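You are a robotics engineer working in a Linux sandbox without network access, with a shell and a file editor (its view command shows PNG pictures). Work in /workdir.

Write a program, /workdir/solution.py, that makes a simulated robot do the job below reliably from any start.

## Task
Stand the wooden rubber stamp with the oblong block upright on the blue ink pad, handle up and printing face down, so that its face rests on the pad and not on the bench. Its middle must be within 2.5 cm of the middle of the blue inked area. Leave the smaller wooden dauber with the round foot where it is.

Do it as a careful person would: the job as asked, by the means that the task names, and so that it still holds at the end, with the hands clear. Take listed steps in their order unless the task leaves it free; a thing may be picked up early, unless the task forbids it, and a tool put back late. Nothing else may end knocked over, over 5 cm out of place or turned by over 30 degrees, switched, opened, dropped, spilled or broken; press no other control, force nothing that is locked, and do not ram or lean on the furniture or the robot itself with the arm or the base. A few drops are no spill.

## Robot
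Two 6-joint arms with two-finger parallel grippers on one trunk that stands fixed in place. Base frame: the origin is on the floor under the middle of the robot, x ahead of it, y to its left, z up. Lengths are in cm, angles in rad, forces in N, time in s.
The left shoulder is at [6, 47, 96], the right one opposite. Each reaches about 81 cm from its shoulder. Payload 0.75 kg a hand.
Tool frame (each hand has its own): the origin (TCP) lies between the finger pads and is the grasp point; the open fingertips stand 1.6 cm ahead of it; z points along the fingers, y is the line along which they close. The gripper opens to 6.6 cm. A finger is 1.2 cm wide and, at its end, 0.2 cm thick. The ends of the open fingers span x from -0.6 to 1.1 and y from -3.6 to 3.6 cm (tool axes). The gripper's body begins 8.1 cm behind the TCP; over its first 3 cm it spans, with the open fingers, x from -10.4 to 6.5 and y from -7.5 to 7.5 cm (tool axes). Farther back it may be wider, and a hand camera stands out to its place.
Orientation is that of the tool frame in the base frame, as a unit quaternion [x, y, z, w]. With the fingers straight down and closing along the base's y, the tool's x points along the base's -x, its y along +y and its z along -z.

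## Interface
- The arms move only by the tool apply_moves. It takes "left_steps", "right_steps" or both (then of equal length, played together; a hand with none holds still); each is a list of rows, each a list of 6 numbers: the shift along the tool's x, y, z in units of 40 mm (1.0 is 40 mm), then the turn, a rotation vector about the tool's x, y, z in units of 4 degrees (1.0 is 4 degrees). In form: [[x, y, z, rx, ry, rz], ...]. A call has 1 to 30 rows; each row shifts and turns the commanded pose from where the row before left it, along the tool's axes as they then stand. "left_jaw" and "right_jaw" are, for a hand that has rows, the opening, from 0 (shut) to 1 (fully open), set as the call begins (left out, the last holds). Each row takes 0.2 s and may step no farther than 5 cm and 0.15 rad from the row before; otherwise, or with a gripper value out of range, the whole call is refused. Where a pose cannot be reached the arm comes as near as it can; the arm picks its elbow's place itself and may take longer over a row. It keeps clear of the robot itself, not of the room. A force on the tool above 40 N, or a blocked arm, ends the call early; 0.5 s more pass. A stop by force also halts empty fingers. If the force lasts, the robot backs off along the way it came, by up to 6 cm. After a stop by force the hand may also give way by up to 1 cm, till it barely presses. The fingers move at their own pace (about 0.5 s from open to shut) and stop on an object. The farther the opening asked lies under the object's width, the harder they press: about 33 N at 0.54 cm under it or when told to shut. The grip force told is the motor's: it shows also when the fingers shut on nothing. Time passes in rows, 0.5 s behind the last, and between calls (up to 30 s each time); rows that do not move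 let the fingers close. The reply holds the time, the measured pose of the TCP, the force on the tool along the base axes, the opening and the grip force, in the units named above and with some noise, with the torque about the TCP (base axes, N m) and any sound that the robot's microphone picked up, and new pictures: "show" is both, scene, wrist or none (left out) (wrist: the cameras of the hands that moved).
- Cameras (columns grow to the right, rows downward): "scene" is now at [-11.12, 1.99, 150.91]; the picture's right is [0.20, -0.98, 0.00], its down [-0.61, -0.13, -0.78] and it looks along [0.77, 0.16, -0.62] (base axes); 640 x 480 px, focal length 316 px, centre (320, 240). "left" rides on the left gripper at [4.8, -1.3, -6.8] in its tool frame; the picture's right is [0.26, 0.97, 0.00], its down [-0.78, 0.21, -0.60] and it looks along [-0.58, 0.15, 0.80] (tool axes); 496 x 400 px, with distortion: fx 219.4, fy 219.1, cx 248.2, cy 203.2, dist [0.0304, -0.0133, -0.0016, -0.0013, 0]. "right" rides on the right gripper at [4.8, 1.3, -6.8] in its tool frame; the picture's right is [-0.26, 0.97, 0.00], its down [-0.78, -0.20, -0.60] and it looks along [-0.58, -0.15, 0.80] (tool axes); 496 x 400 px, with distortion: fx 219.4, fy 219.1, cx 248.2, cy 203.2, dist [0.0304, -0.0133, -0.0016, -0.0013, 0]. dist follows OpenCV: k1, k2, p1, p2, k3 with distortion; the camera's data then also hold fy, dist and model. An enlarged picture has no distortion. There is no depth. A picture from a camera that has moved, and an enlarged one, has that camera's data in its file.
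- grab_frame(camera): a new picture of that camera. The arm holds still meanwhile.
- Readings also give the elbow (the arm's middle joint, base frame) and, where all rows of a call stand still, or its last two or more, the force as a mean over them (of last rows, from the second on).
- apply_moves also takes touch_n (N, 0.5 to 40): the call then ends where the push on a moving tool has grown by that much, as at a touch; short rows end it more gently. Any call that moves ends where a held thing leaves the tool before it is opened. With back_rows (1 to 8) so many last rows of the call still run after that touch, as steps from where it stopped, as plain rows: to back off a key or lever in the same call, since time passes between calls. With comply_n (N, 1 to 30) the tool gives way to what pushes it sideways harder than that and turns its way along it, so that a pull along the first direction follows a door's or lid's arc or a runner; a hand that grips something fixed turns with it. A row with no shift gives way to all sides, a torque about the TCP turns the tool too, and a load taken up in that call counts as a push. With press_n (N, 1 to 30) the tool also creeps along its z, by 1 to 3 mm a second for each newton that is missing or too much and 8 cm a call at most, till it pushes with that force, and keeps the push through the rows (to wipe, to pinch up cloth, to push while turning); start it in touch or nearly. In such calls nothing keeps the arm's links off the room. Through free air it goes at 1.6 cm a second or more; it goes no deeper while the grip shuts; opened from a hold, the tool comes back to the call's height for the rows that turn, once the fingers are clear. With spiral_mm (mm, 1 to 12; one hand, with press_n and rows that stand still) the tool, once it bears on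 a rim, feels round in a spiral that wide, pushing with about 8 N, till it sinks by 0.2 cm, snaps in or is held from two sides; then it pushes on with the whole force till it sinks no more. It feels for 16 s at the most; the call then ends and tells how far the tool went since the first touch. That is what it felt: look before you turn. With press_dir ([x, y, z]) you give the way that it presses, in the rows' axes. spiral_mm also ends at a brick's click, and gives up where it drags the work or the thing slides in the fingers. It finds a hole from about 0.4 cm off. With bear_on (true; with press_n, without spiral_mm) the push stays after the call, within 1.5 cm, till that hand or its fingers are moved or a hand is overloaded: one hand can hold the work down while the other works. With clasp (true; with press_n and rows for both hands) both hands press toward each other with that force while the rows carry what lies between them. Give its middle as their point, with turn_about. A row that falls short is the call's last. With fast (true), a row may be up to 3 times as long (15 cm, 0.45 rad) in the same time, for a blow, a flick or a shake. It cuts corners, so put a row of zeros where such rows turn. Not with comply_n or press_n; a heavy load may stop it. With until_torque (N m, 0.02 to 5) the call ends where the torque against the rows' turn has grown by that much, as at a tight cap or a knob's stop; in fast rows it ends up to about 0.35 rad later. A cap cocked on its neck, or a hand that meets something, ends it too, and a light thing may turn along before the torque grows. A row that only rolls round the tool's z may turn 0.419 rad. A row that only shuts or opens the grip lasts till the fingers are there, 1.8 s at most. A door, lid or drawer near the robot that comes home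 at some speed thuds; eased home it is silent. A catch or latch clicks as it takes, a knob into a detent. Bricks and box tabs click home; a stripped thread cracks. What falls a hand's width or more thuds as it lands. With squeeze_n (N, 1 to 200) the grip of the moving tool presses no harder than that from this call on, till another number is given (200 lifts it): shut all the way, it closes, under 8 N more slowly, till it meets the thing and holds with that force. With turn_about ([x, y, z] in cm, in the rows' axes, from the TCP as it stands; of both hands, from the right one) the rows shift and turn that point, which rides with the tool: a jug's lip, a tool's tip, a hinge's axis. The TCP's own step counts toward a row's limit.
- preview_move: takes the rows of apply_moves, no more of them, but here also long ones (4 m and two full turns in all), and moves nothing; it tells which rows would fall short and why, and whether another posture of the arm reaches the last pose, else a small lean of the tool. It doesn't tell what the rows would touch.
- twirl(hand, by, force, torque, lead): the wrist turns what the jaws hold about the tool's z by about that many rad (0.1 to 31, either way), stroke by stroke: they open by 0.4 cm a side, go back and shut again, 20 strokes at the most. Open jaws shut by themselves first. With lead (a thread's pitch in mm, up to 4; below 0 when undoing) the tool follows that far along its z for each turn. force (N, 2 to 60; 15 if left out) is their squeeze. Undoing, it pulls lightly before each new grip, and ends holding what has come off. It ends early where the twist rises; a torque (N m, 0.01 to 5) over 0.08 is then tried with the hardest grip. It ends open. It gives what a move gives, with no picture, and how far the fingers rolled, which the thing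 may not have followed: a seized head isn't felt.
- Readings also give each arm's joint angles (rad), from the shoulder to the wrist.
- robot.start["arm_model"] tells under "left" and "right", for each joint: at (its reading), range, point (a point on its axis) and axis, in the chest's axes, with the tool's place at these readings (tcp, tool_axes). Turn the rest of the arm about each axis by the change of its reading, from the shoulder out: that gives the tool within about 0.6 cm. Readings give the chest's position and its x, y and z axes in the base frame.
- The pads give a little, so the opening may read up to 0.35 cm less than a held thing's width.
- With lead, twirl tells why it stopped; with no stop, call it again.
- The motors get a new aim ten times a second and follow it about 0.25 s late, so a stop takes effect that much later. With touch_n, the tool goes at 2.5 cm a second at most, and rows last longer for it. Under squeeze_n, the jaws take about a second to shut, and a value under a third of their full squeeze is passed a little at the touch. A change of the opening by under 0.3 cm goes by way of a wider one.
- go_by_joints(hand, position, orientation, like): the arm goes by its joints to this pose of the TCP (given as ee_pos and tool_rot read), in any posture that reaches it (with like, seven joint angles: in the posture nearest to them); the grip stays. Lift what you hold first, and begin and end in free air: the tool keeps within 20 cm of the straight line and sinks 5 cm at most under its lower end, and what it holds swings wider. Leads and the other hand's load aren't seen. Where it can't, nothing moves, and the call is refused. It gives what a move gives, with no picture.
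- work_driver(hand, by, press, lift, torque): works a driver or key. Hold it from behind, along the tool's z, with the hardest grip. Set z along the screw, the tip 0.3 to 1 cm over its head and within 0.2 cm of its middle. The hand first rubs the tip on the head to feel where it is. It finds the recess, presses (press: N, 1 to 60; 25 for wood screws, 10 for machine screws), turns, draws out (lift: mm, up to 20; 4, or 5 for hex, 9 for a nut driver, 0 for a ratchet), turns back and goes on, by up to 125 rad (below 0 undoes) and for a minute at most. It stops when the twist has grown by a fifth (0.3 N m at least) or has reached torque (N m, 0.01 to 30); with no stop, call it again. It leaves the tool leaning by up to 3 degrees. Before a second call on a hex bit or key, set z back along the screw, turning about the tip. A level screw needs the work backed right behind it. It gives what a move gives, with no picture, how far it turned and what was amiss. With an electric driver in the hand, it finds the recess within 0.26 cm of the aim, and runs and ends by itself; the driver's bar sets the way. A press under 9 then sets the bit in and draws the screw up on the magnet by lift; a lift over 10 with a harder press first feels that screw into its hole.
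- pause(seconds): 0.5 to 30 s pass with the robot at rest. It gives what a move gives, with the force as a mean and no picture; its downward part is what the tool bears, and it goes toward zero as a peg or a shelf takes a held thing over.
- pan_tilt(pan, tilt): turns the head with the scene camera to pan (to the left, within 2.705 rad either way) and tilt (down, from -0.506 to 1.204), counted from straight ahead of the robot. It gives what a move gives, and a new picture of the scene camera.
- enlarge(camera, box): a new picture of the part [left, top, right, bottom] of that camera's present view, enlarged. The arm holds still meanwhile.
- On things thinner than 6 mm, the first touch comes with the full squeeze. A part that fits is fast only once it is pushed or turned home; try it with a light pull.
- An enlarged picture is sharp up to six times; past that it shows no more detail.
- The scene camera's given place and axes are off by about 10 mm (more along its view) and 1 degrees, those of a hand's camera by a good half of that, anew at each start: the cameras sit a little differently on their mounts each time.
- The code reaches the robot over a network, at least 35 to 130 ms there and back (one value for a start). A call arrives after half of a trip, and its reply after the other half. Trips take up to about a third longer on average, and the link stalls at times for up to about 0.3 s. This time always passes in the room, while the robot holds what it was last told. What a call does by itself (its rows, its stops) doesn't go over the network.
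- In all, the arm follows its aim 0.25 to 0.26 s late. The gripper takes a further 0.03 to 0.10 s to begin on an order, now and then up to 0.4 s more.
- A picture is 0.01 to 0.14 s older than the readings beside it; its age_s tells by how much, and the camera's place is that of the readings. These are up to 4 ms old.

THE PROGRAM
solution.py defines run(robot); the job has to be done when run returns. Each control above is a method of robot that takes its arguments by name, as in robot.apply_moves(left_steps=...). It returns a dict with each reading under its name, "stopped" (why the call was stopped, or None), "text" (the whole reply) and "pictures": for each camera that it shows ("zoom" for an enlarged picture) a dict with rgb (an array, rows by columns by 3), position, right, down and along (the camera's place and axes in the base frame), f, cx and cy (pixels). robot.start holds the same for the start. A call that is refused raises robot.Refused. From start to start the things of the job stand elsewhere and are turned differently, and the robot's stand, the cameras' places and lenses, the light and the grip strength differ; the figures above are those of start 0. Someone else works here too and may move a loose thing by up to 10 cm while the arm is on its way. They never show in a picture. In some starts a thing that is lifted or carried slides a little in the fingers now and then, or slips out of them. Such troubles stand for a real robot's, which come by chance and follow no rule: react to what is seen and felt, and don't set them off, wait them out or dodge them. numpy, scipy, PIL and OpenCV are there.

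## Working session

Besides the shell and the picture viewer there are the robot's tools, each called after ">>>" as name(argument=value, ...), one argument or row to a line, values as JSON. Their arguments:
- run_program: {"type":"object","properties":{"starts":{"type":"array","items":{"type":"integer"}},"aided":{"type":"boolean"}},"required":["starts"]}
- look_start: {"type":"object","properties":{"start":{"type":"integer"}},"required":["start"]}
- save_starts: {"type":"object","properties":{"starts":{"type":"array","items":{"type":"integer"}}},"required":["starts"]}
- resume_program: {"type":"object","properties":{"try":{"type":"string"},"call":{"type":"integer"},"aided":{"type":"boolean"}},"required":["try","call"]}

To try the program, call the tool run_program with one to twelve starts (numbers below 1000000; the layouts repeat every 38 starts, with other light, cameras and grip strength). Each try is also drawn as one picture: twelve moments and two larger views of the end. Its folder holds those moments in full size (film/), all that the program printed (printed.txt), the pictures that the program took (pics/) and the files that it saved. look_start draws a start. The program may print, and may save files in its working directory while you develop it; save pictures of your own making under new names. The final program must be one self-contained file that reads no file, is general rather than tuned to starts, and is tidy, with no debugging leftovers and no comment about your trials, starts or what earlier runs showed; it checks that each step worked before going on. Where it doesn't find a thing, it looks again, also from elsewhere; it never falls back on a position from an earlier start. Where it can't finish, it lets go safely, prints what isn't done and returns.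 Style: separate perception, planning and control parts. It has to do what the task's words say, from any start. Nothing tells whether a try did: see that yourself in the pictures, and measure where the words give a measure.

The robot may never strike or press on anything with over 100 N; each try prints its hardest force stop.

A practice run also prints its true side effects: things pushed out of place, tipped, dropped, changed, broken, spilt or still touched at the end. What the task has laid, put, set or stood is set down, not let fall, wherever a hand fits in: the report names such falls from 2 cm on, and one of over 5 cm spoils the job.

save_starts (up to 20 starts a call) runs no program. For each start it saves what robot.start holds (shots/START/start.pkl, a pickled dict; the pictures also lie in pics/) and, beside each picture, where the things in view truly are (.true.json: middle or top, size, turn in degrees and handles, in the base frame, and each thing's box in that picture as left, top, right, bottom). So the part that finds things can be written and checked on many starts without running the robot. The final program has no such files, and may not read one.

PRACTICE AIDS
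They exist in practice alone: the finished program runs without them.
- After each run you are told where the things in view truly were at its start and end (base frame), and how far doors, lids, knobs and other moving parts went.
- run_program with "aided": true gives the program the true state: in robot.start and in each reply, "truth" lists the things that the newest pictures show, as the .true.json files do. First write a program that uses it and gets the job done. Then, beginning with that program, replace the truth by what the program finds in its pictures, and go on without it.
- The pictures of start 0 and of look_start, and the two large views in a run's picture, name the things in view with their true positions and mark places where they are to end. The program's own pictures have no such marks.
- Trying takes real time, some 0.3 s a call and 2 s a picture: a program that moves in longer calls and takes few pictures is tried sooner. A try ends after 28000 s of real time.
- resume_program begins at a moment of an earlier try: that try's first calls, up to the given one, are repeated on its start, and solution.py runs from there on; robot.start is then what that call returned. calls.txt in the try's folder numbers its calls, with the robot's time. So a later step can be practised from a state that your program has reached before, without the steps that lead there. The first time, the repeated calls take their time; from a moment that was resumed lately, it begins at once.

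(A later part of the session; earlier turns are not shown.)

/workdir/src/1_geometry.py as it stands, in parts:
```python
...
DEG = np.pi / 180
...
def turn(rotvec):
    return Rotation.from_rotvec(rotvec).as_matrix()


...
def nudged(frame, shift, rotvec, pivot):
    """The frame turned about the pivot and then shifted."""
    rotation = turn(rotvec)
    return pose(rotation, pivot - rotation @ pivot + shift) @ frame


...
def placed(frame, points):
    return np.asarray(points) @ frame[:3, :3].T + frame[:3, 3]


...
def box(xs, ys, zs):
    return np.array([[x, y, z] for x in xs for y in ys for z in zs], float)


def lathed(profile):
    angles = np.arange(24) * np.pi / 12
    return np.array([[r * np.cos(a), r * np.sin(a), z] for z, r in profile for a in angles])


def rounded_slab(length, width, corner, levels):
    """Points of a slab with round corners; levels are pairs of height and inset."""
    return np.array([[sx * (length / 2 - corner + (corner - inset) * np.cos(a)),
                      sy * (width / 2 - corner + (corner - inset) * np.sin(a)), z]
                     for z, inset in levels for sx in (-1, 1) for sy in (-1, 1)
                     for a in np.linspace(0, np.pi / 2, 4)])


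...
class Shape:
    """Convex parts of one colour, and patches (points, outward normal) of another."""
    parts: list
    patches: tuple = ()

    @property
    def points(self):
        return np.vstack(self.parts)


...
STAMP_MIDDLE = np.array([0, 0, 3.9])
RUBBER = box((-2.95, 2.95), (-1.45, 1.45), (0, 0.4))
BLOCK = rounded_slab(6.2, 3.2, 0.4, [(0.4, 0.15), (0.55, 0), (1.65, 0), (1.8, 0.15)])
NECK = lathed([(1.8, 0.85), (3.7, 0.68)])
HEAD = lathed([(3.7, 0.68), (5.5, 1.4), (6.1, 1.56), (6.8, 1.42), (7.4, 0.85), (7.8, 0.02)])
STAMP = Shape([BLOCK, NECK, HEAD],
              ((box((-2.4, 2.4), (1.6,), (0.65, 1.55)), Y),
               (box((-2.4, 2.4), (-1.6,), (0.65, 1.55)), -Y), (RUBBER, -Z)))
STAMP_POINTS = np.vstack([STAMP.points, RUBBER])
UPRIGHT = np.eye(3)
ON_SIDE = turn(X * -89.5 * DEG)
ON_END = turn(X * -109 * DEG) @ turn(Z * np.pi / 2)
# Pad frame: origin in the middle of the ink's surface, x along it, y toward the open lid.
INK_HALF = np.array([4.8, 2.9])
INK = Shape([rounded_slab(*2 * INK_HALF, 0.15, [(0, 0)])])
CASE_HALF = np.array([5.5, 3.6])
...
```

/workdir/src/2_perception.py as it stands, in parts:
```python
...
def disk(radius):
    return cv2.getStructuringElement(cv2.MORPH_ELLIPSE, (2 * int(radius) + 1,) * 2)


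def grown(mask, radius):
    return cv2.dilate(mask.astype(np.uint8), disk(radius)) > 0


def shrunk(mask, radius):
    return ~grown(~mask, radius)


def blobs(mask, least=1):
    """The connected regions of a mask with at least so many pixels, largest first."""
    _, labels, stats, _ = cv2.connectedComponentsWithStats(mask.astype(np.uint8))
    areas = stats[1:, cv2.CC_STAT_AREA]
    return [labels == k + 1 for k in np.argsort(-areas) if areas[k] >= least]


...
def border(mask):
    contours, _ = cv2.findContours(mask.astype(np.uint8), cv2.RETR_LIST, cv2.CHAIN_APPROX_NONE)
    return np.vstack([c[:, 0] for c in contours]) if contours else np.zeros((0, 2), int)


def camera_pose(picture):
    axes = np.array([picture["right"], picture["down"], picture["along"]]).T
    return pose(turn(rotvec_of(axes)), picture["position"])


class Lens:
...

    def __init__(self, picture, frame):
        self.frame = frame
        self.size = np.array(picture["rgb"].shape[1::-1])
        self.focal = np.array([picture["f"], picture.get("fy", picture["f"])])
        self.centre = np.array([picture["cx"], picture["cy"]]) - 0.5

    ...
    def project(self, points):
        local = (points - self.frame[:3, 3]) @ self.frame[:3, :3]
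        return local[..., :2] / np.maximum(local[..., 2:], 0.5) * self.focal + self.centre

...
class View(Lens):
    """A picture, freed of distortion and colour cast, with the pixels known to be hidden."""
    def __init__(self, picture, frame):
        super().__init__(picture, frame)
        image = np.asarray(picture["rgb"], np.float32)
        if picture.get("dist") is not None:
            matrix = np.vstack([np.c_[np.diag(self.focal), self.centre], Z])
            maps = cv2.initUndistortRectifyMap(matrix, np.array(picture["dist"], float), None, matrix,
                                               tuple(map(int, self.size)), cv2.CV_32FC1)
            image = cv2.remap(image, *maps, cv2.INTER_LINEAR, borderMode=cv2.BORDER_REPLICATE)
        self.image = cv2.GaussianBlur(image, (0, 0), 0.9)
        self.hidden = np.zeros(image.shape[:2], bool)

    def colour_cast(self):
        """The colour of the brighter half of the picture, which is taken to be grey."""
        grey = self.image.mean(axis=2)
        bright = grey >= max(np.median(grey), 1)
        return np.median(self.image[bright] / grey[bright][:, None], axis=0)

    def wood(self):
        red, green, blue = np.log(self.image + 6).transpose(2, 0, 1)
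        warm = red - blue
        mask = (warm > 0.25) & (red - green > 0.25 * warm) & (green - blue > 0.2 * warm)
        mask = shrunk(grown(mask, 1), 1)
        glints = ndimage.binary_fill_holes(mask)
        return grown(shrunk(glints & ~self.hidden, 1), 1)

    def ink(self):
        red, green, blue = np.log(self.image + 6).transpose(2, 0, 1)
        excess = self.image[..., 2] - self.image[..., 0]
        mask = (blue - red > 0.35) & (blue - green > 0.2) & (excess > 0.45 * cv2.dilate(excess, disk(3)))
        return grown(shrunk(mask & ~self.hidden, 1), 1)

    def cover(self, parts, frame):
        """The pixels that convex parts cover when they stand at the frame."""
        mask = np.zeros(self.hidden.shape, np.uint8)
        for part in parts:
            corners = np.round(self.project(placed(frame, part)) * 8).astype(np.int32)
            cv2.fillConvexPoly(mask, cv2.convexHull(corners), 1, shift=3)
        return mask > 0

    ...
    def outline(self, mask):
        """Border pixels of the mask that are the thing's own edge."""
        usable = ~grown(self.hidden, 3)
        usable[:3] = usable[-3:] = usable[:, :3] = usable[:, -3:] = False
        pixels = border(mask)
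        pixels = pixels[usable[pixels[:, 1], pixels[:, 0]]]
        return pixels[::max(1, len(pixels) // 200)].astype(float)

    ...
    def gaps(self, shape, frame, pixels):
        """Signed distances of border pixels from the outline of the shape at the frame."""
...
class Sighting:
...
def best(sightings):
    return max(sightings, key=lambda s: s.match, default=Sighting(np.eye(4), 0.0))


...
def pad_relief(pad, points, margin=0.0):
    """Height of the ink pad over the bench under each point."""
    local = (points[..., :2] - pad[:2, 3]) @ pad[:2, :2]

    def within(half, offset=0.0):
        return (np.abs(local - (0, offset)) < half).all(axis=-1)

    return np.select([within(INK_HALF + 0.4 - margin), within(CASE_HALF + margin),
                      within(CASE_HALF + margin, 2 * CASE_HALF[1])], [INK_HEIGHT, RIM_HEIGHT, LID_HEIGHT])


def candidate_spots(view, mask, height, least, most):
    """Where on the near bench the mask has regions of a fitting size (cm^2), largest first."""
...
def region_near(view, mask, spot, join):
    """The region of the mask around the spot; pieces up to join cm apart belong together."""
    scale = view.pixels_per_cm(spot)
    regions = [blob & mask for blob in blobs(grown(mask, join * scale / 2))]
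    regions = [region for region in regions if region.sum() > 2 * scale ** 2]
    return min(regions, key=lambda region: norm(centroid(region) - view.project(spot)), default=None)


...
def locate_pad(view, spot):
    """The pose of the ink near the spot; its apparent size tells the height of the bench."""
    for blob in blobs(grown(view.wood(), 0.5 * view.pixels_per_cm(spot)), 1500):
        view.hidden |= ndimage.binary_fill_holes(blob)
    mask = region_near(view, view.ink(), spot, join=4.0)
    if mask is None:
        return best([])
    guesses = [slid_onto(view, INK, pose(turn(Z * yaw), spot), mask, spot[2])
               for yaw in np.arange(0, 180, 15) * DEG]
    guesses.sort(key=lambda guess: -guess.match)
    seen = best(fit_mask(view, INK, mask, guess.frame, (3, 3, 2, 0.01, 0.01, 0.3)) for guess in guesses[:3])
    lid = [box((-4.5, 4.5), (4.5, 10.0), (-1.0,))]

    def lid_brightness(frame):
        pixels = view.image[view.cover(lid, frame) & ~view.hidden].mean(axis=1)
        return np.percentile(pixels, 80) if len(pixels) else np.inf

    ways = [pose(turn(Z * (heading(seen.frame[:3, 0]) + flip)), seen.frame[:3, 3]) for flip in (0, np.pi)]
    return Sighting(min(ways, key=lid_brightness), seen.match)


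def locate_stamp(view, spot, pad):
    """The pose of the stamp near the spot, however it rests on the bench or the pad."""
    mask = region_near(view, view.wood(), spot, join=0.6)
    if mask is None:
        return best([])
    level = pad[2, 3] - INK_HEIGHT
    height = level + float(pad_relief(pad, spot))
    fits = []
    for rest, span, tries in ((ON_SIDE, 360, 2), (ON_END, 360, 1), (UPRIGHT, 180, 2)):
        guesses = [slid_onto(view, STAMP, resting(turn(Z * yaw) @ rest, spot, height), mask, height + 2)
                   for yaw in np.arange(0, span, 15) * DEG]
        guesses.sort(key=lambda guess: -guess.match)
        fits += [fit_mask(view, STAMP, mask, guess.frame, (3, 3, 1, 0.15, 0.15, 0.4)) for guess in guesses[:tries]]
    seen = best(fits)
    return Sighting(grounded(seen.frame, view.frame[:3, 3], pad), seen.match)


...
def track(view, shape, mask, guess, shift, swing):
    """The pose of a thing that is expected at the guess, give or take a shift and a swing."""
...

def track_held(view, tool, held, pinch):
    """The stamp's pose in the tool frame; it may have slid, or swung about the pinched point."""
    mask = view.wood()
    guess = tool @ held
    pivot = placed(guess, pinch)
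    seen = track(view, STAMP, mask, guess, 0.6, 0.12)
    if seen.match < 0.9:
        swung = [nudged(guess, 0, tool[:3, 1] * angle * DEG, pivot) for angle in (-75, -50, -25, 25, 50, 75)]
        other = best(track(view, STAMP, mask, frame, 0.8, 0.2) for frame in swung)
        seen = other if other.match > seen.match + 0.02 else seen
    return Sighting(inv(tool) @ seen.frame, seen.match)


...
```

View /workdir/start0/pics/000_scene.png

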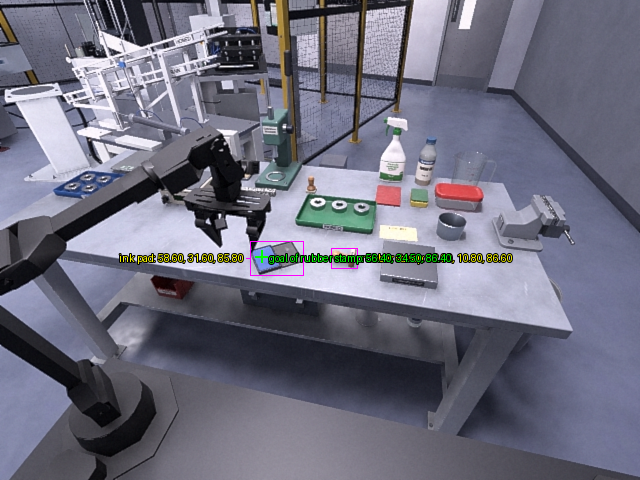

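View /workdir/tmp/a.png

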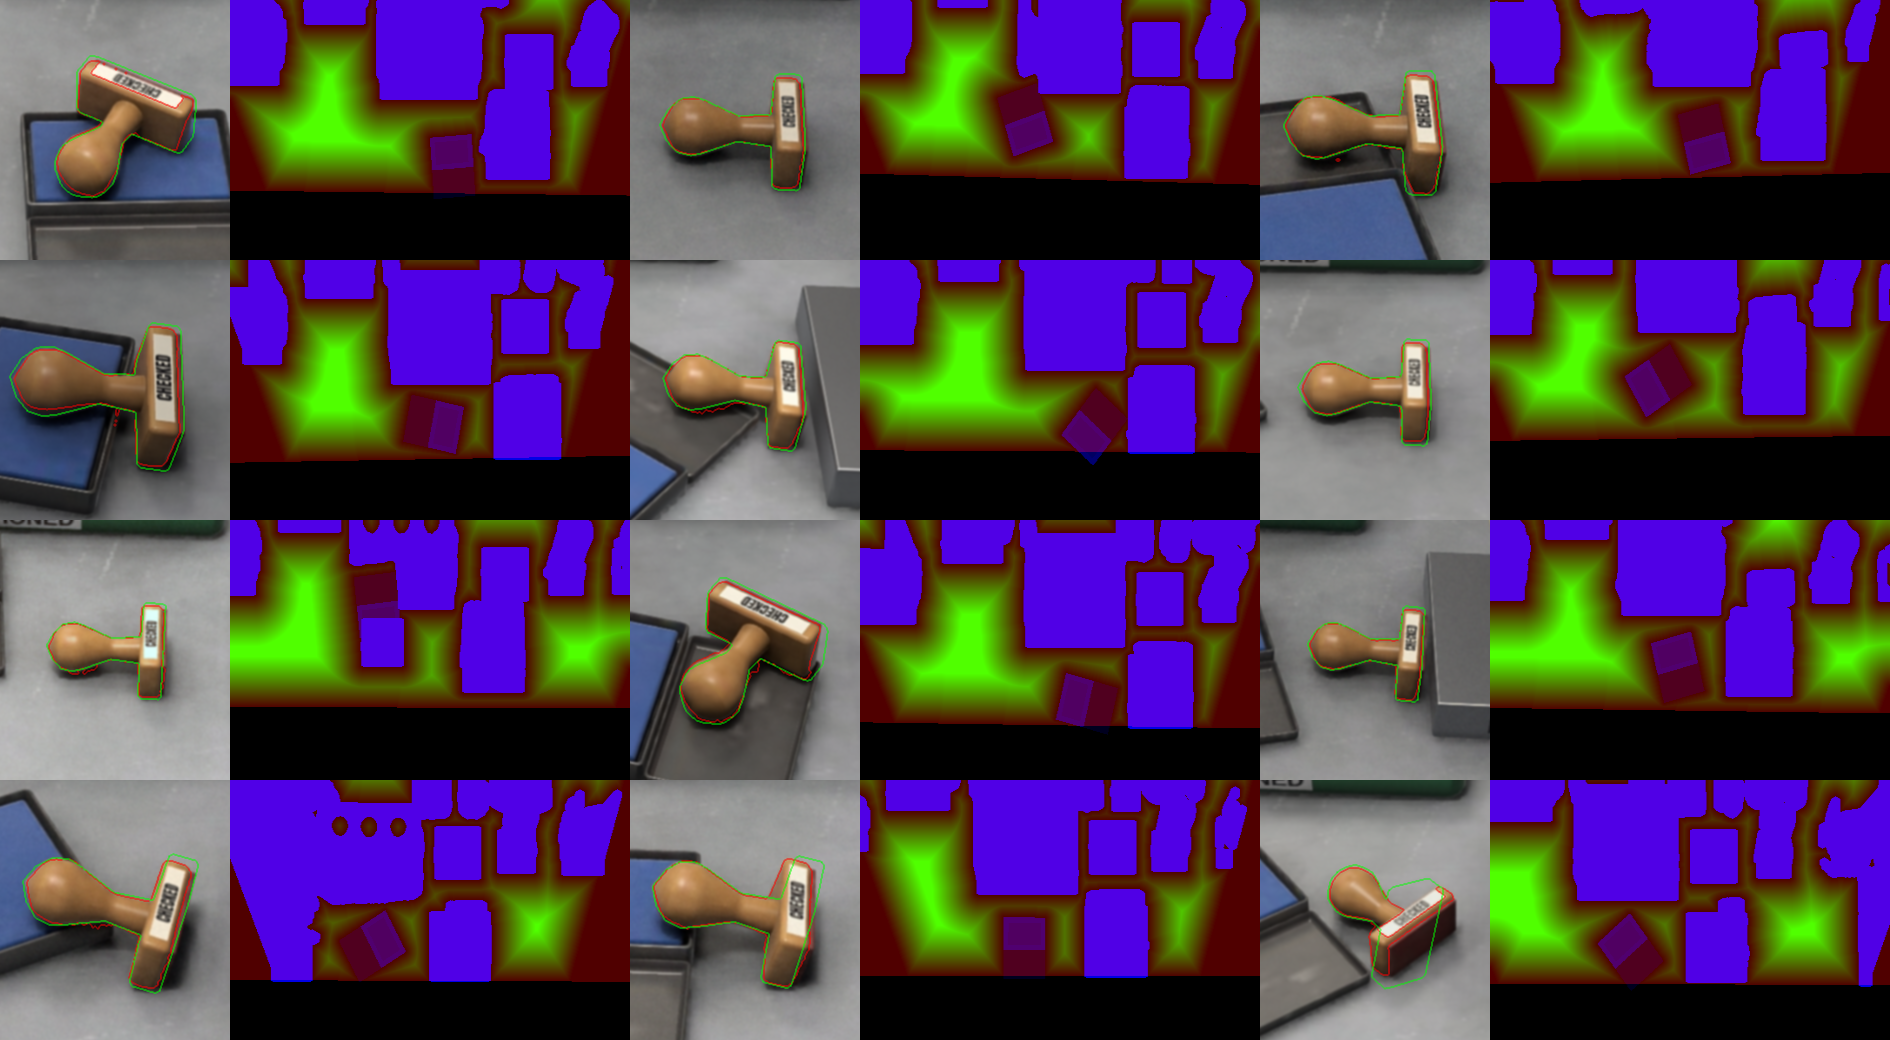

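```bash
cd /workdir && cat per.py | head -60; cat > tmp/t7.py <<'EOF'
import pickle,glob,time,sys
exec(open('src/1_geometry.py').read()+open('src/2_perception.py').read())
np.set_printoptions(precision=2,suppress=True,linewidth=170)
ims=[]
for d in sorted(glob.glob('runs/006_*')):
    log=pickle.load(open(d+'/log.pkl','rb'));t0=time.time()
    vs=[View(log[i][2]['pictures']['zoom'],camera_pose(log[i][2]['pictures']['zoom'])) for i in (-3,-2,-1)]
    cast=vs[0].colour_cast()
    for v in vs: v.image/=cast
    tr=log[-3][2]['truth'];ts=tr[0];tp=tr[1]
    ps=candidate_spots(vs[0],vs[0].ink(),86.4,4,70)
    pad=locate_pad(vs[2],ps[0]);v=vs[2];m=v.ink()
    im=np.clip(v.image[...,::-1]*1.4,0,255).astype(np.uint8).copy()
    for q in border(m)[::3]: im[q[1],q[0]]=(0,0,255)
    c=v.project(pad.frame[:3,3]);ims.append(cv2.resize(cv2.getRectSubPix(im,(320,280),tuple(map(float,c))),None,fx=1.5,fy=1.5))
    print(d,pad.frame[:3,3]-tp['top'],v.focal,log[-3][2]['pictures']['zoom']['position'])
print(tr)
cv2.imwrite('tmp/a.png',np.vstack([np.hstack(ims[k:k+4]) for k in range(0,12,4)]))
EOF
python tmp/t7.py
```

```text
from kin import *
import cv2
from scipy.optimize import least_squares
from scipy import ndimage
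def apply(T,p): return np.asarray(p)@T[:3,:3].T+T[:3,3]
inv=np.linalg.inv
def rings(profile,n=24):
    a=np.arange(n)*2*np.pi/n
    return np.vstack([np.c_[r*np.cos(a),r*np.sin(a),np.full(n,z)] for z,r in profile])
def slab(l,w,corner,levels):
    out=[]
    for z,inset in levels:
        for k,(sx,sy) in enumerate(((1,1),(-1,1),(-1,-1),(1,-1))):
            for a in np.linspace(k,k+1,4)*np.pi/2:
                out.append([sx*(l/2-corner)+(corner-inset)*np.cos(a),sy*(w/2-corner)+(corner-inset)*np.sin(a),z])
    return np.array(out)
P0=np.array([5.9,2.9,0.4,6.2,3.2,1.8,0.4, .85,3.7,.68,1.4,1.56,1.42,.85,7.8])
def stamp_shape(p=P0):
    return [slab(p[0],p[1],.1,[(0,0),(p[2],0)]),slab(p[3],p[4],p[6],[(p[2],.15),(p[2]+.15,0),(p[5]-.15,0),(p[5],.15)]),
      rings([(p[5],p[7]),(p[8],p[9])]),rings([(p[8],p[9]),(5.5,p[10]),(6.1,p[11]),(6.8,p[12]),(7.4,p[13]),(p[14],.02)])]
STAMP=stamp_shape(); INK=[slab(9.6,5.8,.15,[(0,0)])]
class View:
    def __init__(s,pic):
        s.rgb=pic['rgb'];s.T=pose(np.array([pic['right'],pic['down'],pic['along']]).T,pic['position'])
        s.K=np.array([[pic['f'],0,pic['cx']-.5],[0,pic.get('fy',pic['f']),pic['cy']-.5],[0,0,1]]);s.f=pic['f']
        if 'dist' in pic: s.rgb=cv2.undistort(s.rgb,s.K,np.array(pic['dist'],float))
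        im=cv2.GaussianBlur(s.rgb.astype(np.float32),(0,0),.8)
        g=im.mean(2);sel=(g>np.percentile(g,50))&(im.max(2)<250)
        ref=np.median(im[sel]/g[sel][:,None],axis=0)
        s.im=im/ref
    def project(s,p,T=None):
        q=apply(inv(s.T),p)@s.K.T; return q[...,:2]/np.maximum(q[...,2:],.5)
    def ray(s,uv): 
        uv=np.asarray(uv,float);return np.concatenate([uv,np.ones(uv.shape[:-1]+(1,))],-1)@inv(s.K).T@s.T[:3,:3].T
    def on_level(s,uv,z):
        d=s.ray(uv);return s.T[:3,3]+d*(z-s.T[2,3])/d[...,2:]
    def wood(s):
        r,g,b=np.log(s.im+8).transpose(2,0,1)
        m=(r-b>.27)&(r-g>.11)
        m=cv2.morphologyEx(m.astype(np.uint8),cv2.MORPH_CLOSE,np.ones((3,3),np.uint8))
        m=ndimage.binary_fill_holes(m)
        return cv2.morphologyEx(m.astype(np.uint8),cv2.MORPH_OPEN,np.ones((3,3),np.uint8))
    def blue(s):
        r,g,b=np.log(s.im+8).transpose(2,0,1)
        m=(b-r>.35)&(b-g>.2)
        d=s.im[...,2]-s.im[...,0]
        m&=d>.5*cv2.dilate(d,np.ones((7,7),np.uint8))
        return cv2.morphologyEx(m.astype(np.uint8),cv2.MORPH_OPEN,np.ones((3,3),np.uint8))
def outline(m,n=300):
    cs,_=cv2.findContours(m,cv2.RETR_EXTERNAL,cv2.CHAIN_APPROX_NONE)
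    p=np.vstack([c[:,0] for c in cs]).astype(float)
    p=p[(p>2).all(1)&(p<np.array(m.shape[::-1])-3).all(1)]
    return p[::max(1,len(p)//n)]
def hulls(v,shape,T): return [cv2.convexHull(v.project(apply(T,p)).astype(np.float32))[:,0] for p in shape]
def gap(v,shape,T,pts):
    out=[]
    for p in shape:
        uv=v.project(apply(T,p));h=uv[cv2.convexHull(uv.astype(np.float32),returnPoints=False)[:,0]]
        e=np.roll(h,-1,0)-h;n=np.c_[e[:,1],-e[:,0]]/(np.linalg.norm(e,axis=1)[:,None]+1e-9)
        out.append((pts@n.T-(n*h).sum(1)).max(1))
runs/006_start1 [-2.2  -0.36  2.27] [1813.9 1813.9] [-11.31   0.46 150.16]
runs/006_start11 [-3.5  -0.33  3.45] [1771.6 1771.6] [-11.33   0.49 150.14]
runs/006_start13 [-3.17 -0.2   2.72] [1974.1 1974.1] [-11.33   0.46 150.16]
runs/006_start14 [-3.72 -0.1   4.69] [1958.7 1958.7] [-11.33   0.47 150.15]
runs/006_start16 [-1.67 -1.31  4.09] [1602.7 1602.7] [-11.32   0.49 150.16]
runs/006_start18 [-4.04 -2.18  3.84] [1691.4 1691.4] [-11.32   0.46 150.17]
runs/006_start24 [-0.6   0.61  4.22] [1474.7 1474.7] [-11.33   0.46 150.15]
runs/006_start25 [-5.39 -1.29  3.51] [1741.3 1741.3] [-11.33   0.47 150.15]
runs/006_start27 [-1.64 -0.54  2.03] [1438.9 1438.9] [-11.32   0.49 150.16]
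runs/006_start34 [-4.32 -0.72  3.63] [1896.2 1896.2] [-11.32   0.47 150.15]
runs/006_start5 [-3.09  1.75  1.66] [1952.3 1952.3] [-11.32   0.46 150.15]
runs/006_start7 [-5.28  0.34  1.77] [1516.1 1516.1] [-11.31   0.47 150.17]
[{'name': 'rubber stamp', 'centre': [59.8, 10.5, 86.6], 'size': [6.2, 3.2, 7.8], 'yaw': -39.0, 'tilt': 89, 'foot_top_z': [84.9, 88.2], 'handles': [[61.2, 12.1, 86.6]]}, {'name': 'ink pad', 'top': [59.9, 21.4, 86.4], 'size': [9.6, 5.8], 'yaw': 129.0}, {'name': 'ink pad', 'centre': [57.1, 19.2, 85.8], 'size': [11.0, 14.4, 1.6], 'yaw': 129.0, 'tilt': 0, 'foot_top_z': [85.0, 86.6]}]
```

View /workdir/tmp/a.png

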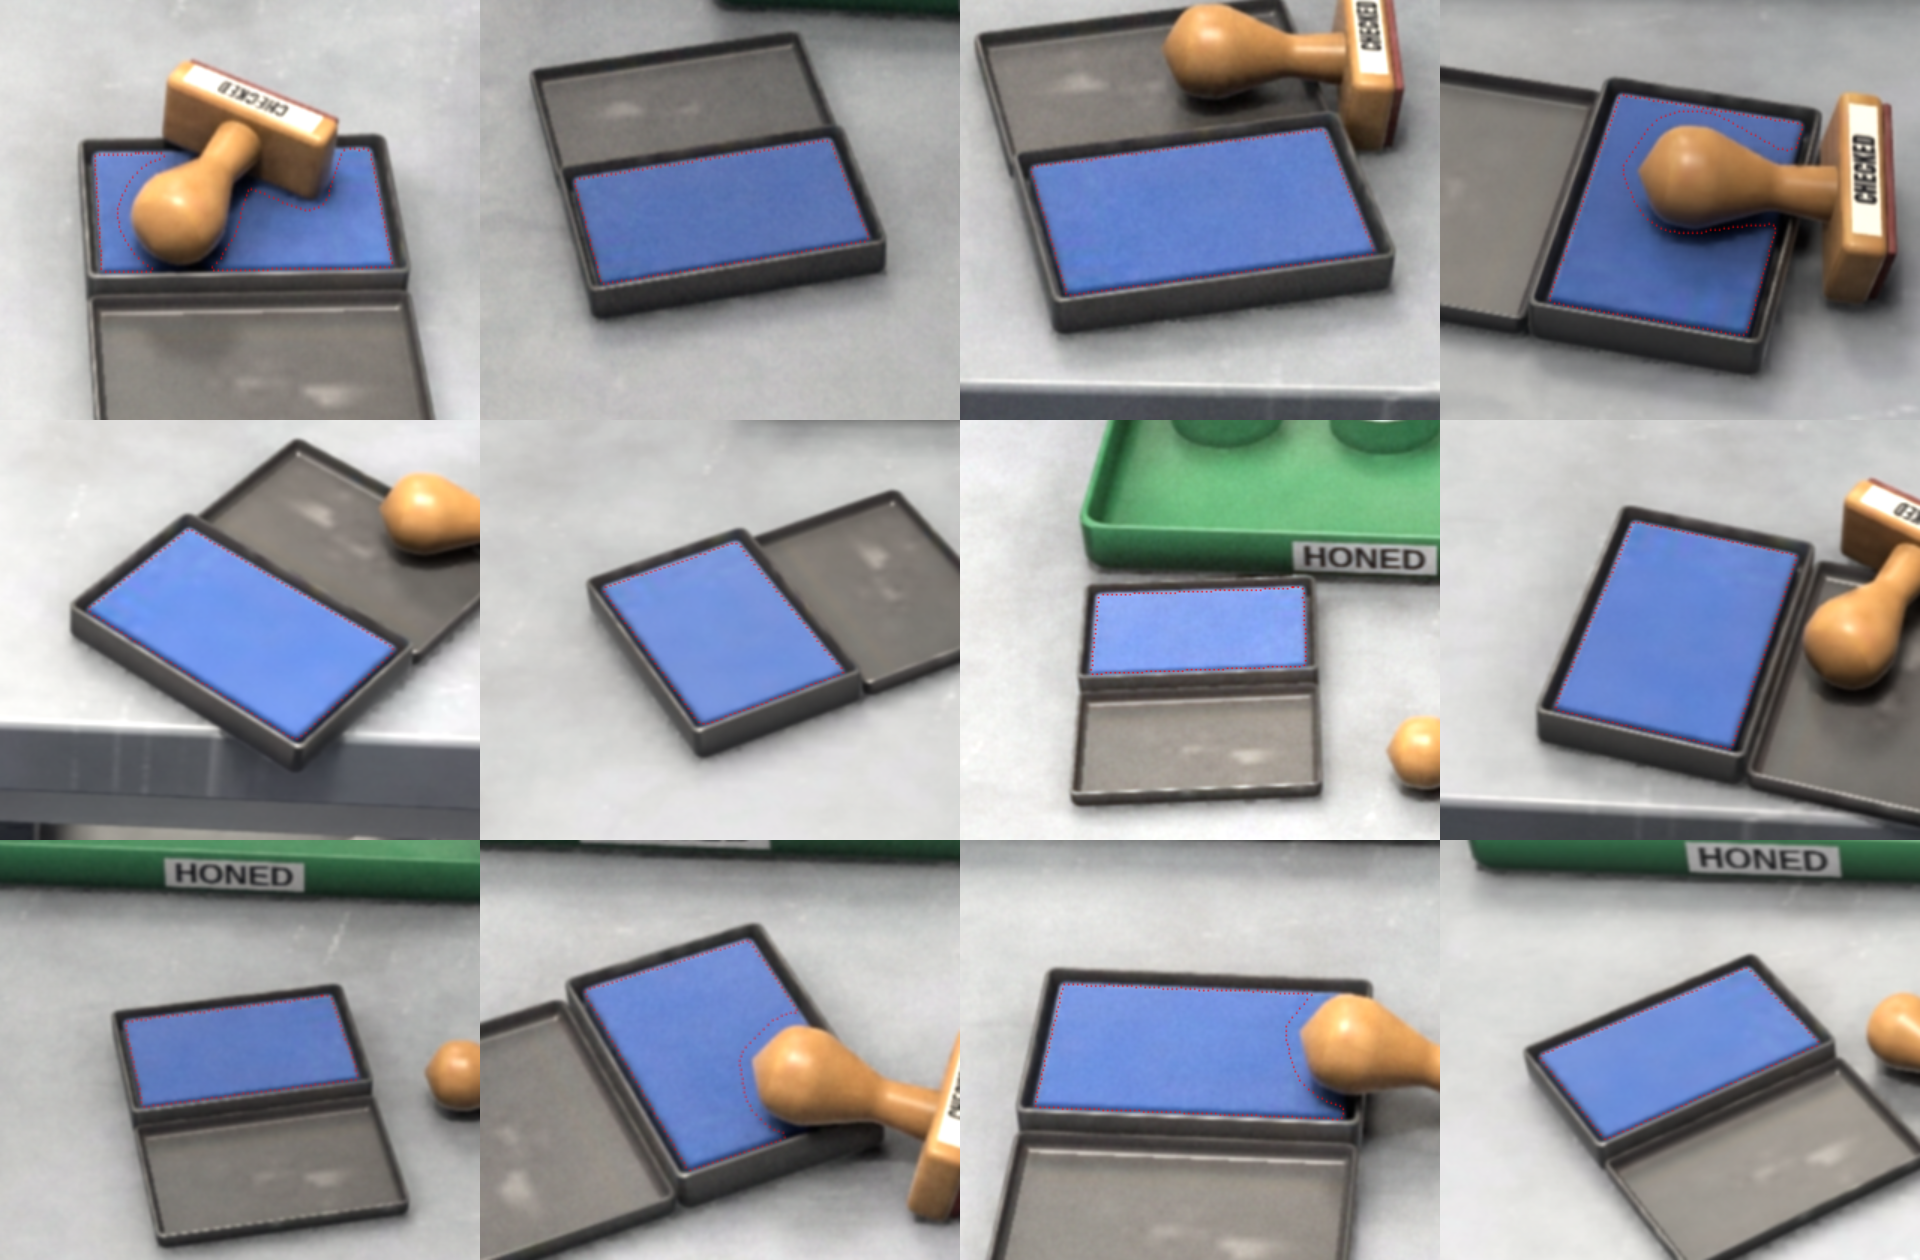

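```bash
cd /workdir && sed -n 60,100p per.py; cat > tmp/t8.py <<'EOF'
import pickle,glob,time,sys
exec(open('src/1_geometry.py').read()+open('src/2_perception.py').read())
np.set_printoptions(precision=2,suppress=True,linewidth=170)
obs=[]
for d in sorted(glob.glob('runs/006_*')):
    log=pickle.load(open(d+'/log.pkl','rb'));t0=time.time()
    vs=[View(log[i][2]['pictures']['zoom'],camera_pose(log[i][2]['pictures']['zoom'])) for i in (-3,-2,-1)]
    cast=vs[0].colour_cast()
    for v in vs: v.image/=cast
    tr=log[-3][2]['truth'];ts=tr[0];tp=tr[1]
    ps=candidate_spots(vs[0],vs[0].ink(),86.4,4,70)
    pad=locate_pad(vs[2],ps[0]);v=vs[2];m=region_near(v,v.ink(),ps[0],4)
    obs.append((v,pad.frame,v.outline(m),np.array(tp['top'])))
    if d.endswith('start7') or d.endswith('start5') or d.endswith('start14'):
        v=vs[1];c=v.project(np.array(ts['centre']))
        im=cv2.getRectSubPix(v.image,(200,200),tuple(map(float,c)))
        r,g,b=np.log(im+6).transpose(2,0,1)
        out=np.hstack([im[...,::-1]*1.5,np.dstack([(r-b)*200]*3),np.dstack([(g-b)/np.maximum(r-b,.05)*400]*3)])
        cv2.imwrite('tmp/r_%s.png'%d[-2:],cv2.resize(np.clip(out,0,255).astype(np.uint8),None,fx=2.5,fy=2.5))
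def res(x):
    S=Shape([rounded_slab(x[0],x[1],max(x[2],.01),[(0,0)])]);out=[]
    for k,(v,F,px,t) in enumerate(obs):
        c=x[3+6*k:9+6*k];G=nudged(F,c[:3],c[3:],F[:3,3])
        g=v.gaps(S,G,px);out+=[np.sign(g)*np.sqrt(np.log1p(g*g))*.5,c[3:5]/.012,[(norm(G[:3,3]-v.frame[:3,3])-norm(t-v.frame[:3,3]))/1.0]]
    return np.concatenate(out)
x=least_squares(res,np.r_[10,6.2,.15,np.zeros(72)],diff_step=None).x
print(x[:3])
for k,(v,F,px,t) in enumerate(obs):
    c=x[3+6*k:9+6*k];print(F[:3,3]+c[:3]-t,c[3:]/DEG,norm(F[:3,3]+c[:3]-v.frame[:3,3])-norm(t-v.frame[:3,3]))
cv2.imwrite('tmp/a.png',np.vstack([cv2.imread('tmp/r_%s.png'%s) for s in ('t7','t5','14')]))
EOF
python tmp/t8.py
```

```text
        out.append((pts@n.T-(n*h).sum(1)).max(1))
    return np.min(out,0)+.5
def moved(T,x,c): 
    R=rot(x[3:],1);return pose(R@T[:3,:3],R@(T[:3,3]-c)+c+x[:3])
def fit(v,shape,T0,pts,sig,scales=(8,1.5)):
    c=apply(T0,np.vstack(shape).mean(0));x=np.zeros(6)
    for sc in scales:
        def f(x):
            r=gap(v,shape,moved(T0,x,c),pts)/sc
            return np.r_[np.sign(r)*np.sqrt(np.log1p(r*r))*np.sqrt(40/len(pts)),x/sig]
        x=least_squares(f,x,method='lm',x_scale=[1,1,1,.2,.2,.2],max_nfev=200).x
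    T=moved(T0,x,c);return T,gap(v,shape,T,pts)
def true_stamp(t):
    c=np.array(t['centre']);a=np.array(t['handles'][0])-c;a/=np.linalg.norm(a)
    if t['tilt']>60: R=rot(Z,np.radians(t['yaw']))@rot(X,-np.radians(t['tilt']))
    else:
        x=rot(Z,np.radians(t['yaw']))[:,0];x[2]=-(x@a)/a[2];x/=np.linalg.norm(x);R=np.array([x,np.cross(a,x),a]).T
    return pose(R,c-3.9*R[:,2])
def draw(v,shape,T,pts,im=None):
    im=v.rgb[...,::-1].copy() if im is None else im
    for h in hulls(v,shape,T): cv2.polylines(im,[np.round(h*16).astype(np.int32)],True,(0,255,0),1,cv2.LINE_AA,4)
    for p in pts.astype(int): im[p[1],p[0]]=(0,0,255)
    return im
def near(m,uv):
    n,lab,st,ce=cv2.connectedComponentsWithStats(m)
    k=[i for i in range(1,n) if st[i,4]>300]
    if not k: return None
    i=min(k,key=lambda i:np.linalg.norm(ce[i]-uv));return (lab==i).astype(np.uint8)
[9.95 6.21 0.19]
[ 0.4  -0.53 -0.06] [-0.09  0.16 -0.13] 0.3599630381512213
[-0.6   0.11  1.05] [ 0.4  -0.22 -0.2 ] -1.1081234360814562
[-0.39 -0.32  0.22] [-0.43 -0.26 -0.45] -0.42578512906062826
[ 0.43 -0.27  0.88] [-0.86 -0.98 -0.36] -0.2750211775055931
[ 1.26 -1.58  1.26] [-0.4  -0.51  0.68] 0.09764641291626219
[ 0.56 -1.3   0.12] [-0.78 -0.13  0.48] 0.15282915083989224
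[2.46 1.23 1.99] [ 0.25 -1.06  0.14] 0.9455662562994576
[-1.36 -1.44 -0.47] [-0.28 -0.27 -0.33] -0.621241571716098
[ 1.17 -0.29 -0.34] [ 0.1  -0.17 -0.17] 1.0907812174703935
[-0.19  0.23 -0.11] [ 0.49 -0.04  0.51] -0.02663626935054708
[-0.29  2.27 -0.9 ] [0.4  0.95 0.34] 0.658496149234665
[-2.52  1.24 -0.83] [ 0.29  0.63 -0.24] -0.9882273077440402
```

View /workdir/tmp/a.png

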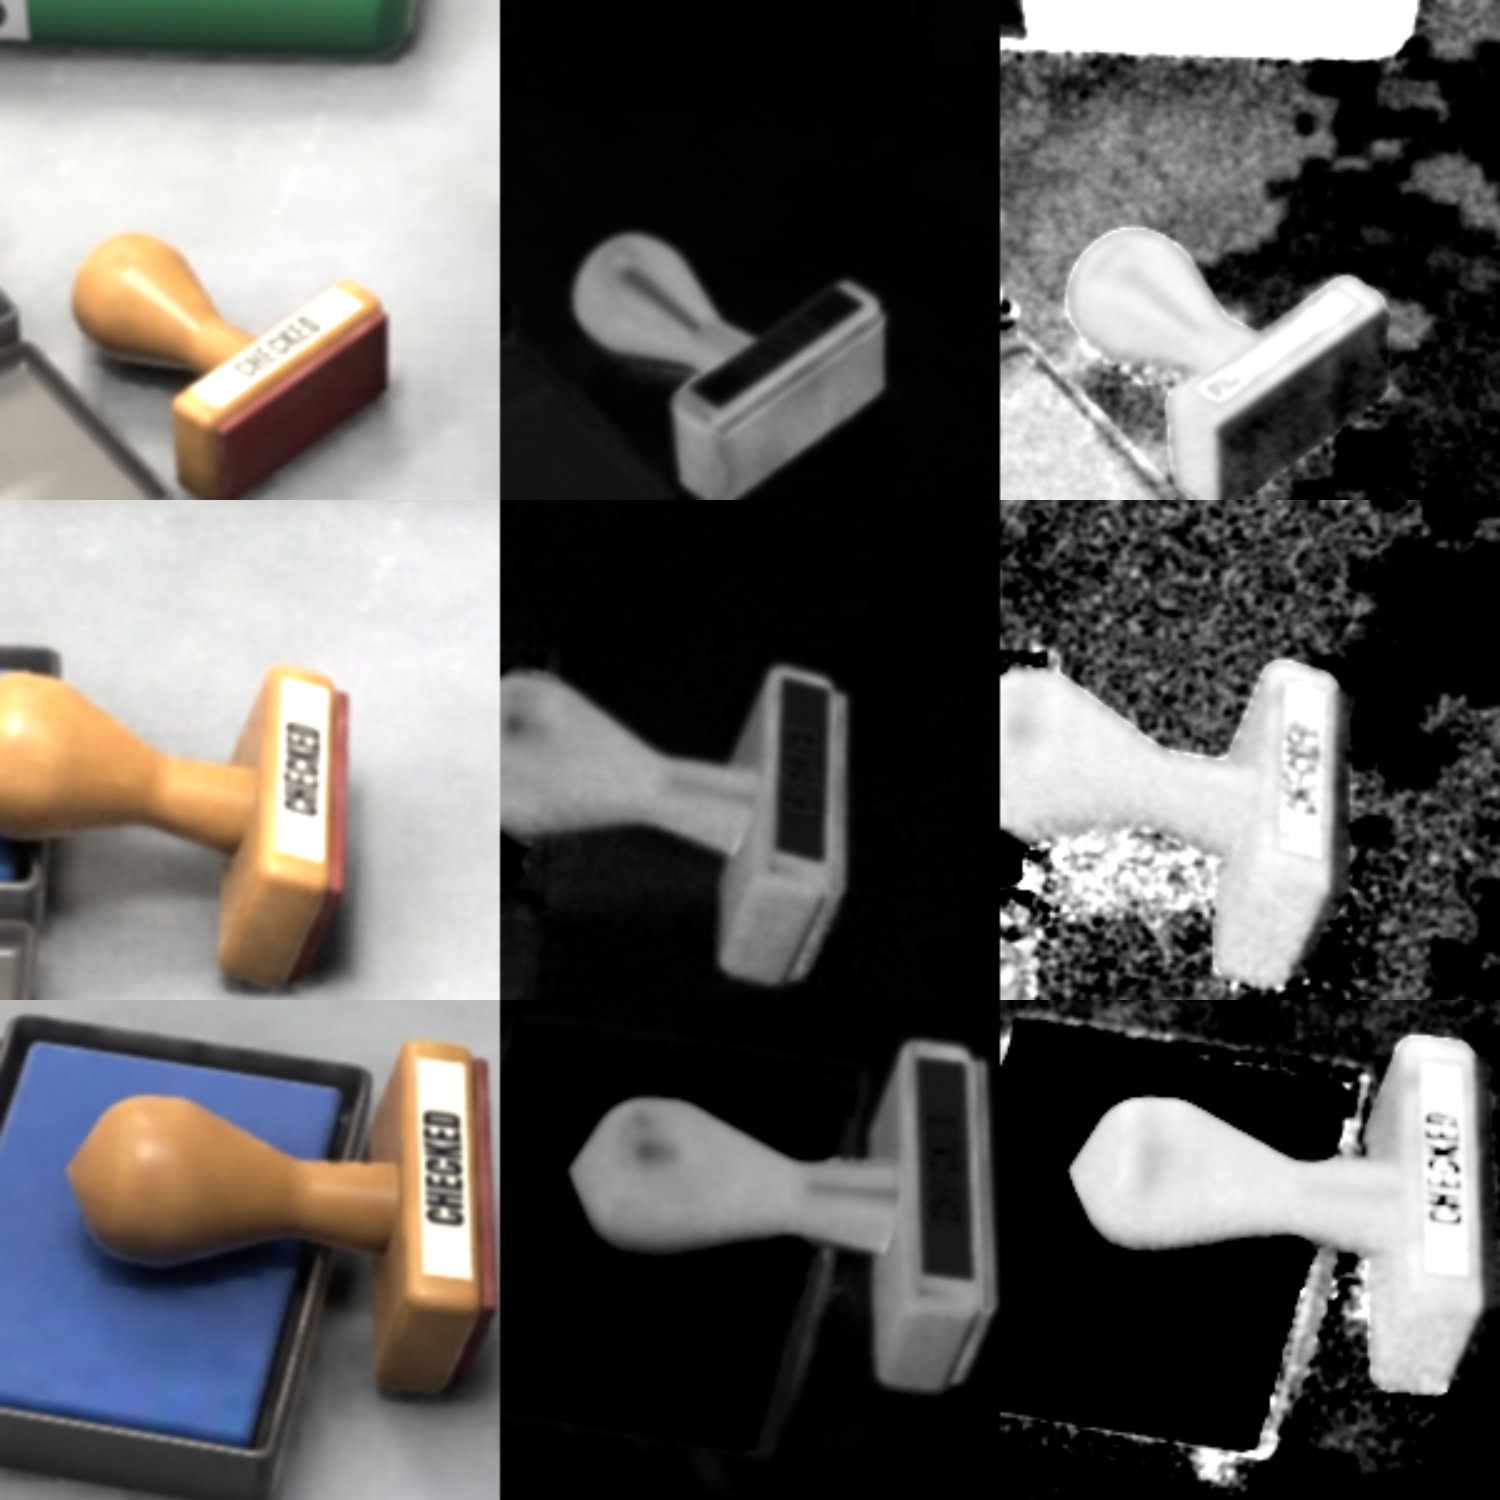

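```bash
cd /workdir && python - <<'EOF'
import re
g=open('src/1_geometry.py').read()
g=g.replace('''STAMP = Shape([BLOCK, NECK, HEAD],
              ((box((-2.4, 2.4), (1.6,), (0.65, 1.55)), Y),
               (box((-2.4, 2.4), (-1.6,), (0.65, 1.55)), -Y), (RUBBER, -Z)))
STAMP_POINTS = np.vstack([STAMP.points, RUBBER])
''','''LABEL = box((-2.4, 2.4), (1.6,), (0.65, 1.55))
STAMP = Shape([RUBBER, BLOCK, NECK, HEAD], ((LABEL, Y), (LABEL * (1, -1, 1), -Y), (RUBBER, -Z)))
STAMP_POINTS = STAMP.points
''').replace('INK_HALF = np.array([4.8, 2.9])','INK_HALF = np.array([5.0, 3.1])').replace('rounded_slab(*2 * INK_HALF, 0.15, [(0, 0)])','rounded_slab(*2 * INK_HALF, 0.2, [(0, 0)])')
g=g.replace('"""Convex parts of one colour, and patches (points, outward normal) of another."""','"""Convex parts of one colour, and patches (points, outward normal) that may show another."""')
open('src/1_geometry.py','w').write(g)
p=open('src/2_perception.py').read()
p=p.replace('''    def __init__(self, picture, frame):
        super().__init__(picture, frame)''','''    def __init__(self, picture, frame, cast=None):
        super().__init__(picture, frame)''')
p=p.replace('''        self.hidden = np.zeros(image.shape[:2], bool)

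    def colour_cast''','''        self.cast = self._colour_cast() if cast is None else cast
        self.image /= self.cast
        self.hidden = np.zeros(image.shape[:2], bool)

    def _colour_cast''')
p=p.replace('''        red, green, blue = np.log(self.image + 6).transpose(2, 0, 1)
        warm = red - blue
        mask = (warm > 0.25) & (red - green > 0.25 * warm) & (green - blue > 0.2 * warm)
        mask = shrunk(grown(mask, 1), 1)
        glints = ndimage.binary_fill_holes(mask)
        return grown(shrunk(glints & ~self.hidden, 1), 1)
''','''        """Wooden things, with the red rubber, labels and glints on them."""
        red, green, blue = np.log(self.image + 6).transpose(2, 0, 1)
        warmth = red - blue
        excess = self.image[..., 0] - self.image[..., 2]
        warm = (warmth > 0.27) & (red - green > 0.25 * warmth)
        warm &= shrunk(warm, 2) | (excess > 0.35 * cv2.dilate(excess, disk(3)))
        warm = ndimage.binary_fill_holes(shrunk(grown(warm, 1), 1))
        mask = np.zeros_like(warm)
        for blob in blobs(grown(shrunk(warm, 1), 1), 20):
            if ((green - blue)[blob] > 0.3 * warmth[blob]).mean() > 0.2:
                mask |= blob
        return mask & ~self.hidden
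''')
p=p.replace('''    def lid_brightness(frame):
        pixels = view.image[view.cover(lid, frame) & ~view.hidden].mean(axis=1)
        return np.percentile(pixels, 80) if len(pixels) else np.inf
''','''    def unlike_dark_grey(frame):
        pixels = view.image[view.cover(lid, frame) & ~view.hidden]
        return np.percentile(pixels.mean(axis=1) + 2 * np.ptp(pixels, axis=1), 80) if len(pixels) else np.inf
''').replace('key=lid_brightness','key=unlike_dark_grey')
p=p.replace('within(INK_HALF + 0.4 - margin)','within(INK_HALF + 0.2 - margin)')
p=p.replace('''def track_held(view, tool, held, pinch):
    """The stamp's pose in the tool frame; it may have slid, or swung about the pinched point."""
    mask = view.wood()
    guess = tool @ held
    pivot = placed(guess, pinch)
    seen = track(view, STAMP, mask, guess, 0.6, 0.12)
    if seen.match < 0.9:
        swung = [nudged(guess, 0, tool[:3, 1] * angle * DEG, pivot) for angle in (-75, -50, -25, 25, 50, 75)]
        other = best(track(view, STAMP, mask, frame, 0.8, 0.2) for frame in swung)
        seen = other if other.match > seen.match + 0.02 else seen
    return Sighting(inv(tool) @ seen.frame, seen.match)
''','''def track_held(view, held, pinch):
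    """The stamp's pose in the tool frame; it may have slid, or swung about the pinched point."""
    mask = view.wood()
    seen = track(view, STAMP, mask, held, 0.6, 0.15)
    if seen.match < 0.9:
        swung = [nudged(held, 0, Y * angle * DEG, placed(held, pinch)) for angle in (-75, -50, -25, 25, 50, 75)]
        other = best(track(view, STAMP, mask, frame, 0.8, 0.25) for frame in swung)
        seen = other if other.match > seen.match + 0.02 else seen
    return seen
''')
p=p.replace('((ON_SIDE, 360, 2), (ON_END, 360, 1), (UPRIGHT, 180, 2))','((ON_SIDE, 360, 3), (turn(X * 15 * DEG) @ ON_SIDE, 360, 2),\n                              (ON_END, 360, 2), (UPRIGHT, 180, 3))')
open('src/2_perception.py','w').write(p)
t=open('tmp/t6.py').read()
t=t.replace('''    vs=[View(log[i][2]['pictures']['zoom'],camera_pose(log[i][2]['pictures']['zoom'])) for i in (-3,-2,-1)]
    cast=vs[0].colour_cast()
    for v in vs: v.image/=cast
''','''    vs=[]
    for i in (-3,-2,-1): vs.append(View(log[i][2]['pictures']['zoom'],camera_pose(log[i][2]['pictures']['zoom']),vs[0].cast if vs else None))
''')
t+='''
def shape(p):
    lab=box((-p[15],p[15]),(p[4]/2,),(p[16],p[17]));rub=box((-p[0],p[0]),(-p[1],p[1]),(0,p[2]))
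    return Shape([rub,rounded_slab(p[3],p[4],p[6],[(p[2],.15),(p[2]+.15,0),(p[5]-.15,0),(p[5],.15)]),lathed([(p[5],p[7]),(p[8],p[9])]),lathed([(p[8],p[9]),(5.5,p[10]),(6.1,p[11]),(6.8,p[12]),(7.4,p[13]),(p[14],.02)])],((lab,Y),(lab*(1,-1,1),-Y)))
P0=np.array([2.95,1.45,0.4,6.2,3.2,1.8,0.4,.85,3.7,.68,1.4,1.56,1.42,.85,7.8,2.4,.65,1.55]);P=P0.copy()
sig=np.full(18,.2);sig[[3,4,14]]=.005
def one(p,c,o):
    v,F,px=o;g=v.gaps(shape(p) if not isinstance(p,Shape) else p,nudged(F,c[:3],c[3:],placed(F,STAMP_MIDDLE)),px);return np.r_[np.sign(g)*np.sqrt(np.log1p(g*g))*.7,c/[1,1,1,.05,.05,.1]]
def res(x):
    S=shape(x[:18]);return np.concatenate([(x[:18]-P0)/sig]+[one(S,x[18+6*k:24+6*k],o) for k,o in enumerate(obs)])
r=least_squares(res,np.r_[P0,np.zeros(72)],max_nfev=25);print(r.x[:18],r.cost,.5*(res(np.r_[P0,np.zeros(72)])**2).sum());print(r.x[18:].reshape(-1,6)*[1,1,1,57,57,57])
'''
open('tmp/t6.py','w').write(t)
EOF
python tmp/t6.py
```

```text
start1 3 1 pad 0.974 [ 0.73 -0.55 -0.36] -1 stamp 0.871 [0.21 0.04 0.1 ] -0.06737821063295257 yaw 61/63 tilt 94/91 roll 1 0.9s
start11 1 1 pad 0.981 [-0.34  0.14  0.84] -1 stamp 0.937 [-0.35 -0.16  0.03] 0.054336394227320284 yaw -3/0 tilt 90/89 roll 0 0.9s
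start13 2 1 pad 0.984 [-0.15 -0.33  0.01] 1 stamp 0.927 [-1.02  0.09  1.11] 0.968590851017666 yaw -1/1 tilt 89/86 roll -3 0.9s
start14 2 1 pad 0.978 [ 0.36 -0.27  0.94] 0 stamp 0.927 [ 0.13 -0.13  0.08] -0.05768031774225335 yaw -1/-1 tilt 83/81 roll 9 1.1s
start16 2 1 pad 0.979 [ 1.44 -1.6   1.08] -1 stamp 0.927 [-1.15  0.18  1.21] 0.7572599115945167 yaw -19/-4 tilt 96/85 roll -75 0.8s
start18 2 1 pad 0.980 [ 0.49 -1.31  0.17] 0 stamp 0.934 [ 0.49 -0.05  0.03] 0.045217338327049106 yaw -2/0 tilt 90/89 roll -0 0.8s
start24 1 1 pad 0.981 [2.89 1.32 1.67] -179 stamp 0.925 [-0.33 -0.21  0.02] 0.03816913626869223 yaw 0/0 tilt 90/89 roll 0 1.0s
start25 2 1 pad 0.984 [-1.48 -1.44 -0.35] -1 stamp 0.899 [-0.48 -0.03  0.21] -0.029952121565187895 yaw 57/58 tilt 101/95 roll 2 1.0s
start27 2 1 pad 0.976 [ 1.54 -0.26 -0.66] -1 stamp 0.932 [-0.12 -0.15  0.03] 0.053374886256335685 yaw -6/-4 tilt 90/89 roll -0 0.8s
start34 1 1 pad 0.983 [-0.24  0.22 -0.07] 0 stamp 0.938 [-0.03 -0.17  0.12] 0.11849450232880088 yaw -6/-5 tilt 75/74 roll -2 1.0s
start5 1 1 pad 0.983 [ 0.11  2.34 -1.27] -0 stamp 0.937 [ 0.03 -0.17  0.14] 0.1851362635866991 yaw -1/0 tilt 73/73 roll -3 1.1s
start7 1 1 pad 0.975 [-2.28  1.31 -1.05] -0 stamp 0.907 [ 0.13 -0.09  0.04] 0.06173417233773648 yaw -37/-39 tilt 90/89 roll -0 1.0s
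[2.88 1.27 0.34 6.2  3.2  1.64 0.35 0.89 3.55 0.72 1.48 1.59 1.5  0.88 7.8  2.52 0.45 1.39] 243.92093580600235 602.9706697538779
[[ 1.43 -0.04 -1.35  1.19  0.43  0.91]
 [ 0.56 -0.   -0.46  0.88  0.95  2.13]
 [ 1.03 -0.04 -0.81  1.88 -0.7   1.97]
 [ 0.52 -0.02 -0.5   1.76 -2.    2.13]
 [ 0.48 -0.08 -0.44 -1.9  -0.22 -1.19]
 [ 0.56  0.02 -0.43 -0.33  0.83  1.84]
 [ 0.22  0.05 -0.17  2.09 -0.4   1.05]
 [ 0.19  0.02 -0.01  2.83  4.78 -0.25]
 [ 0.21  0.03 -0.17  1.35  0.63  1.55]
 [ 0.61  0.14 -0.55  2.03 -1.56  1.36]
 [ 0.5   0.07 -0.44  2.07 -0.97  1.65]
 [ 0.49  0.06 -0.48  1.04  0.12 -1.72]]
```

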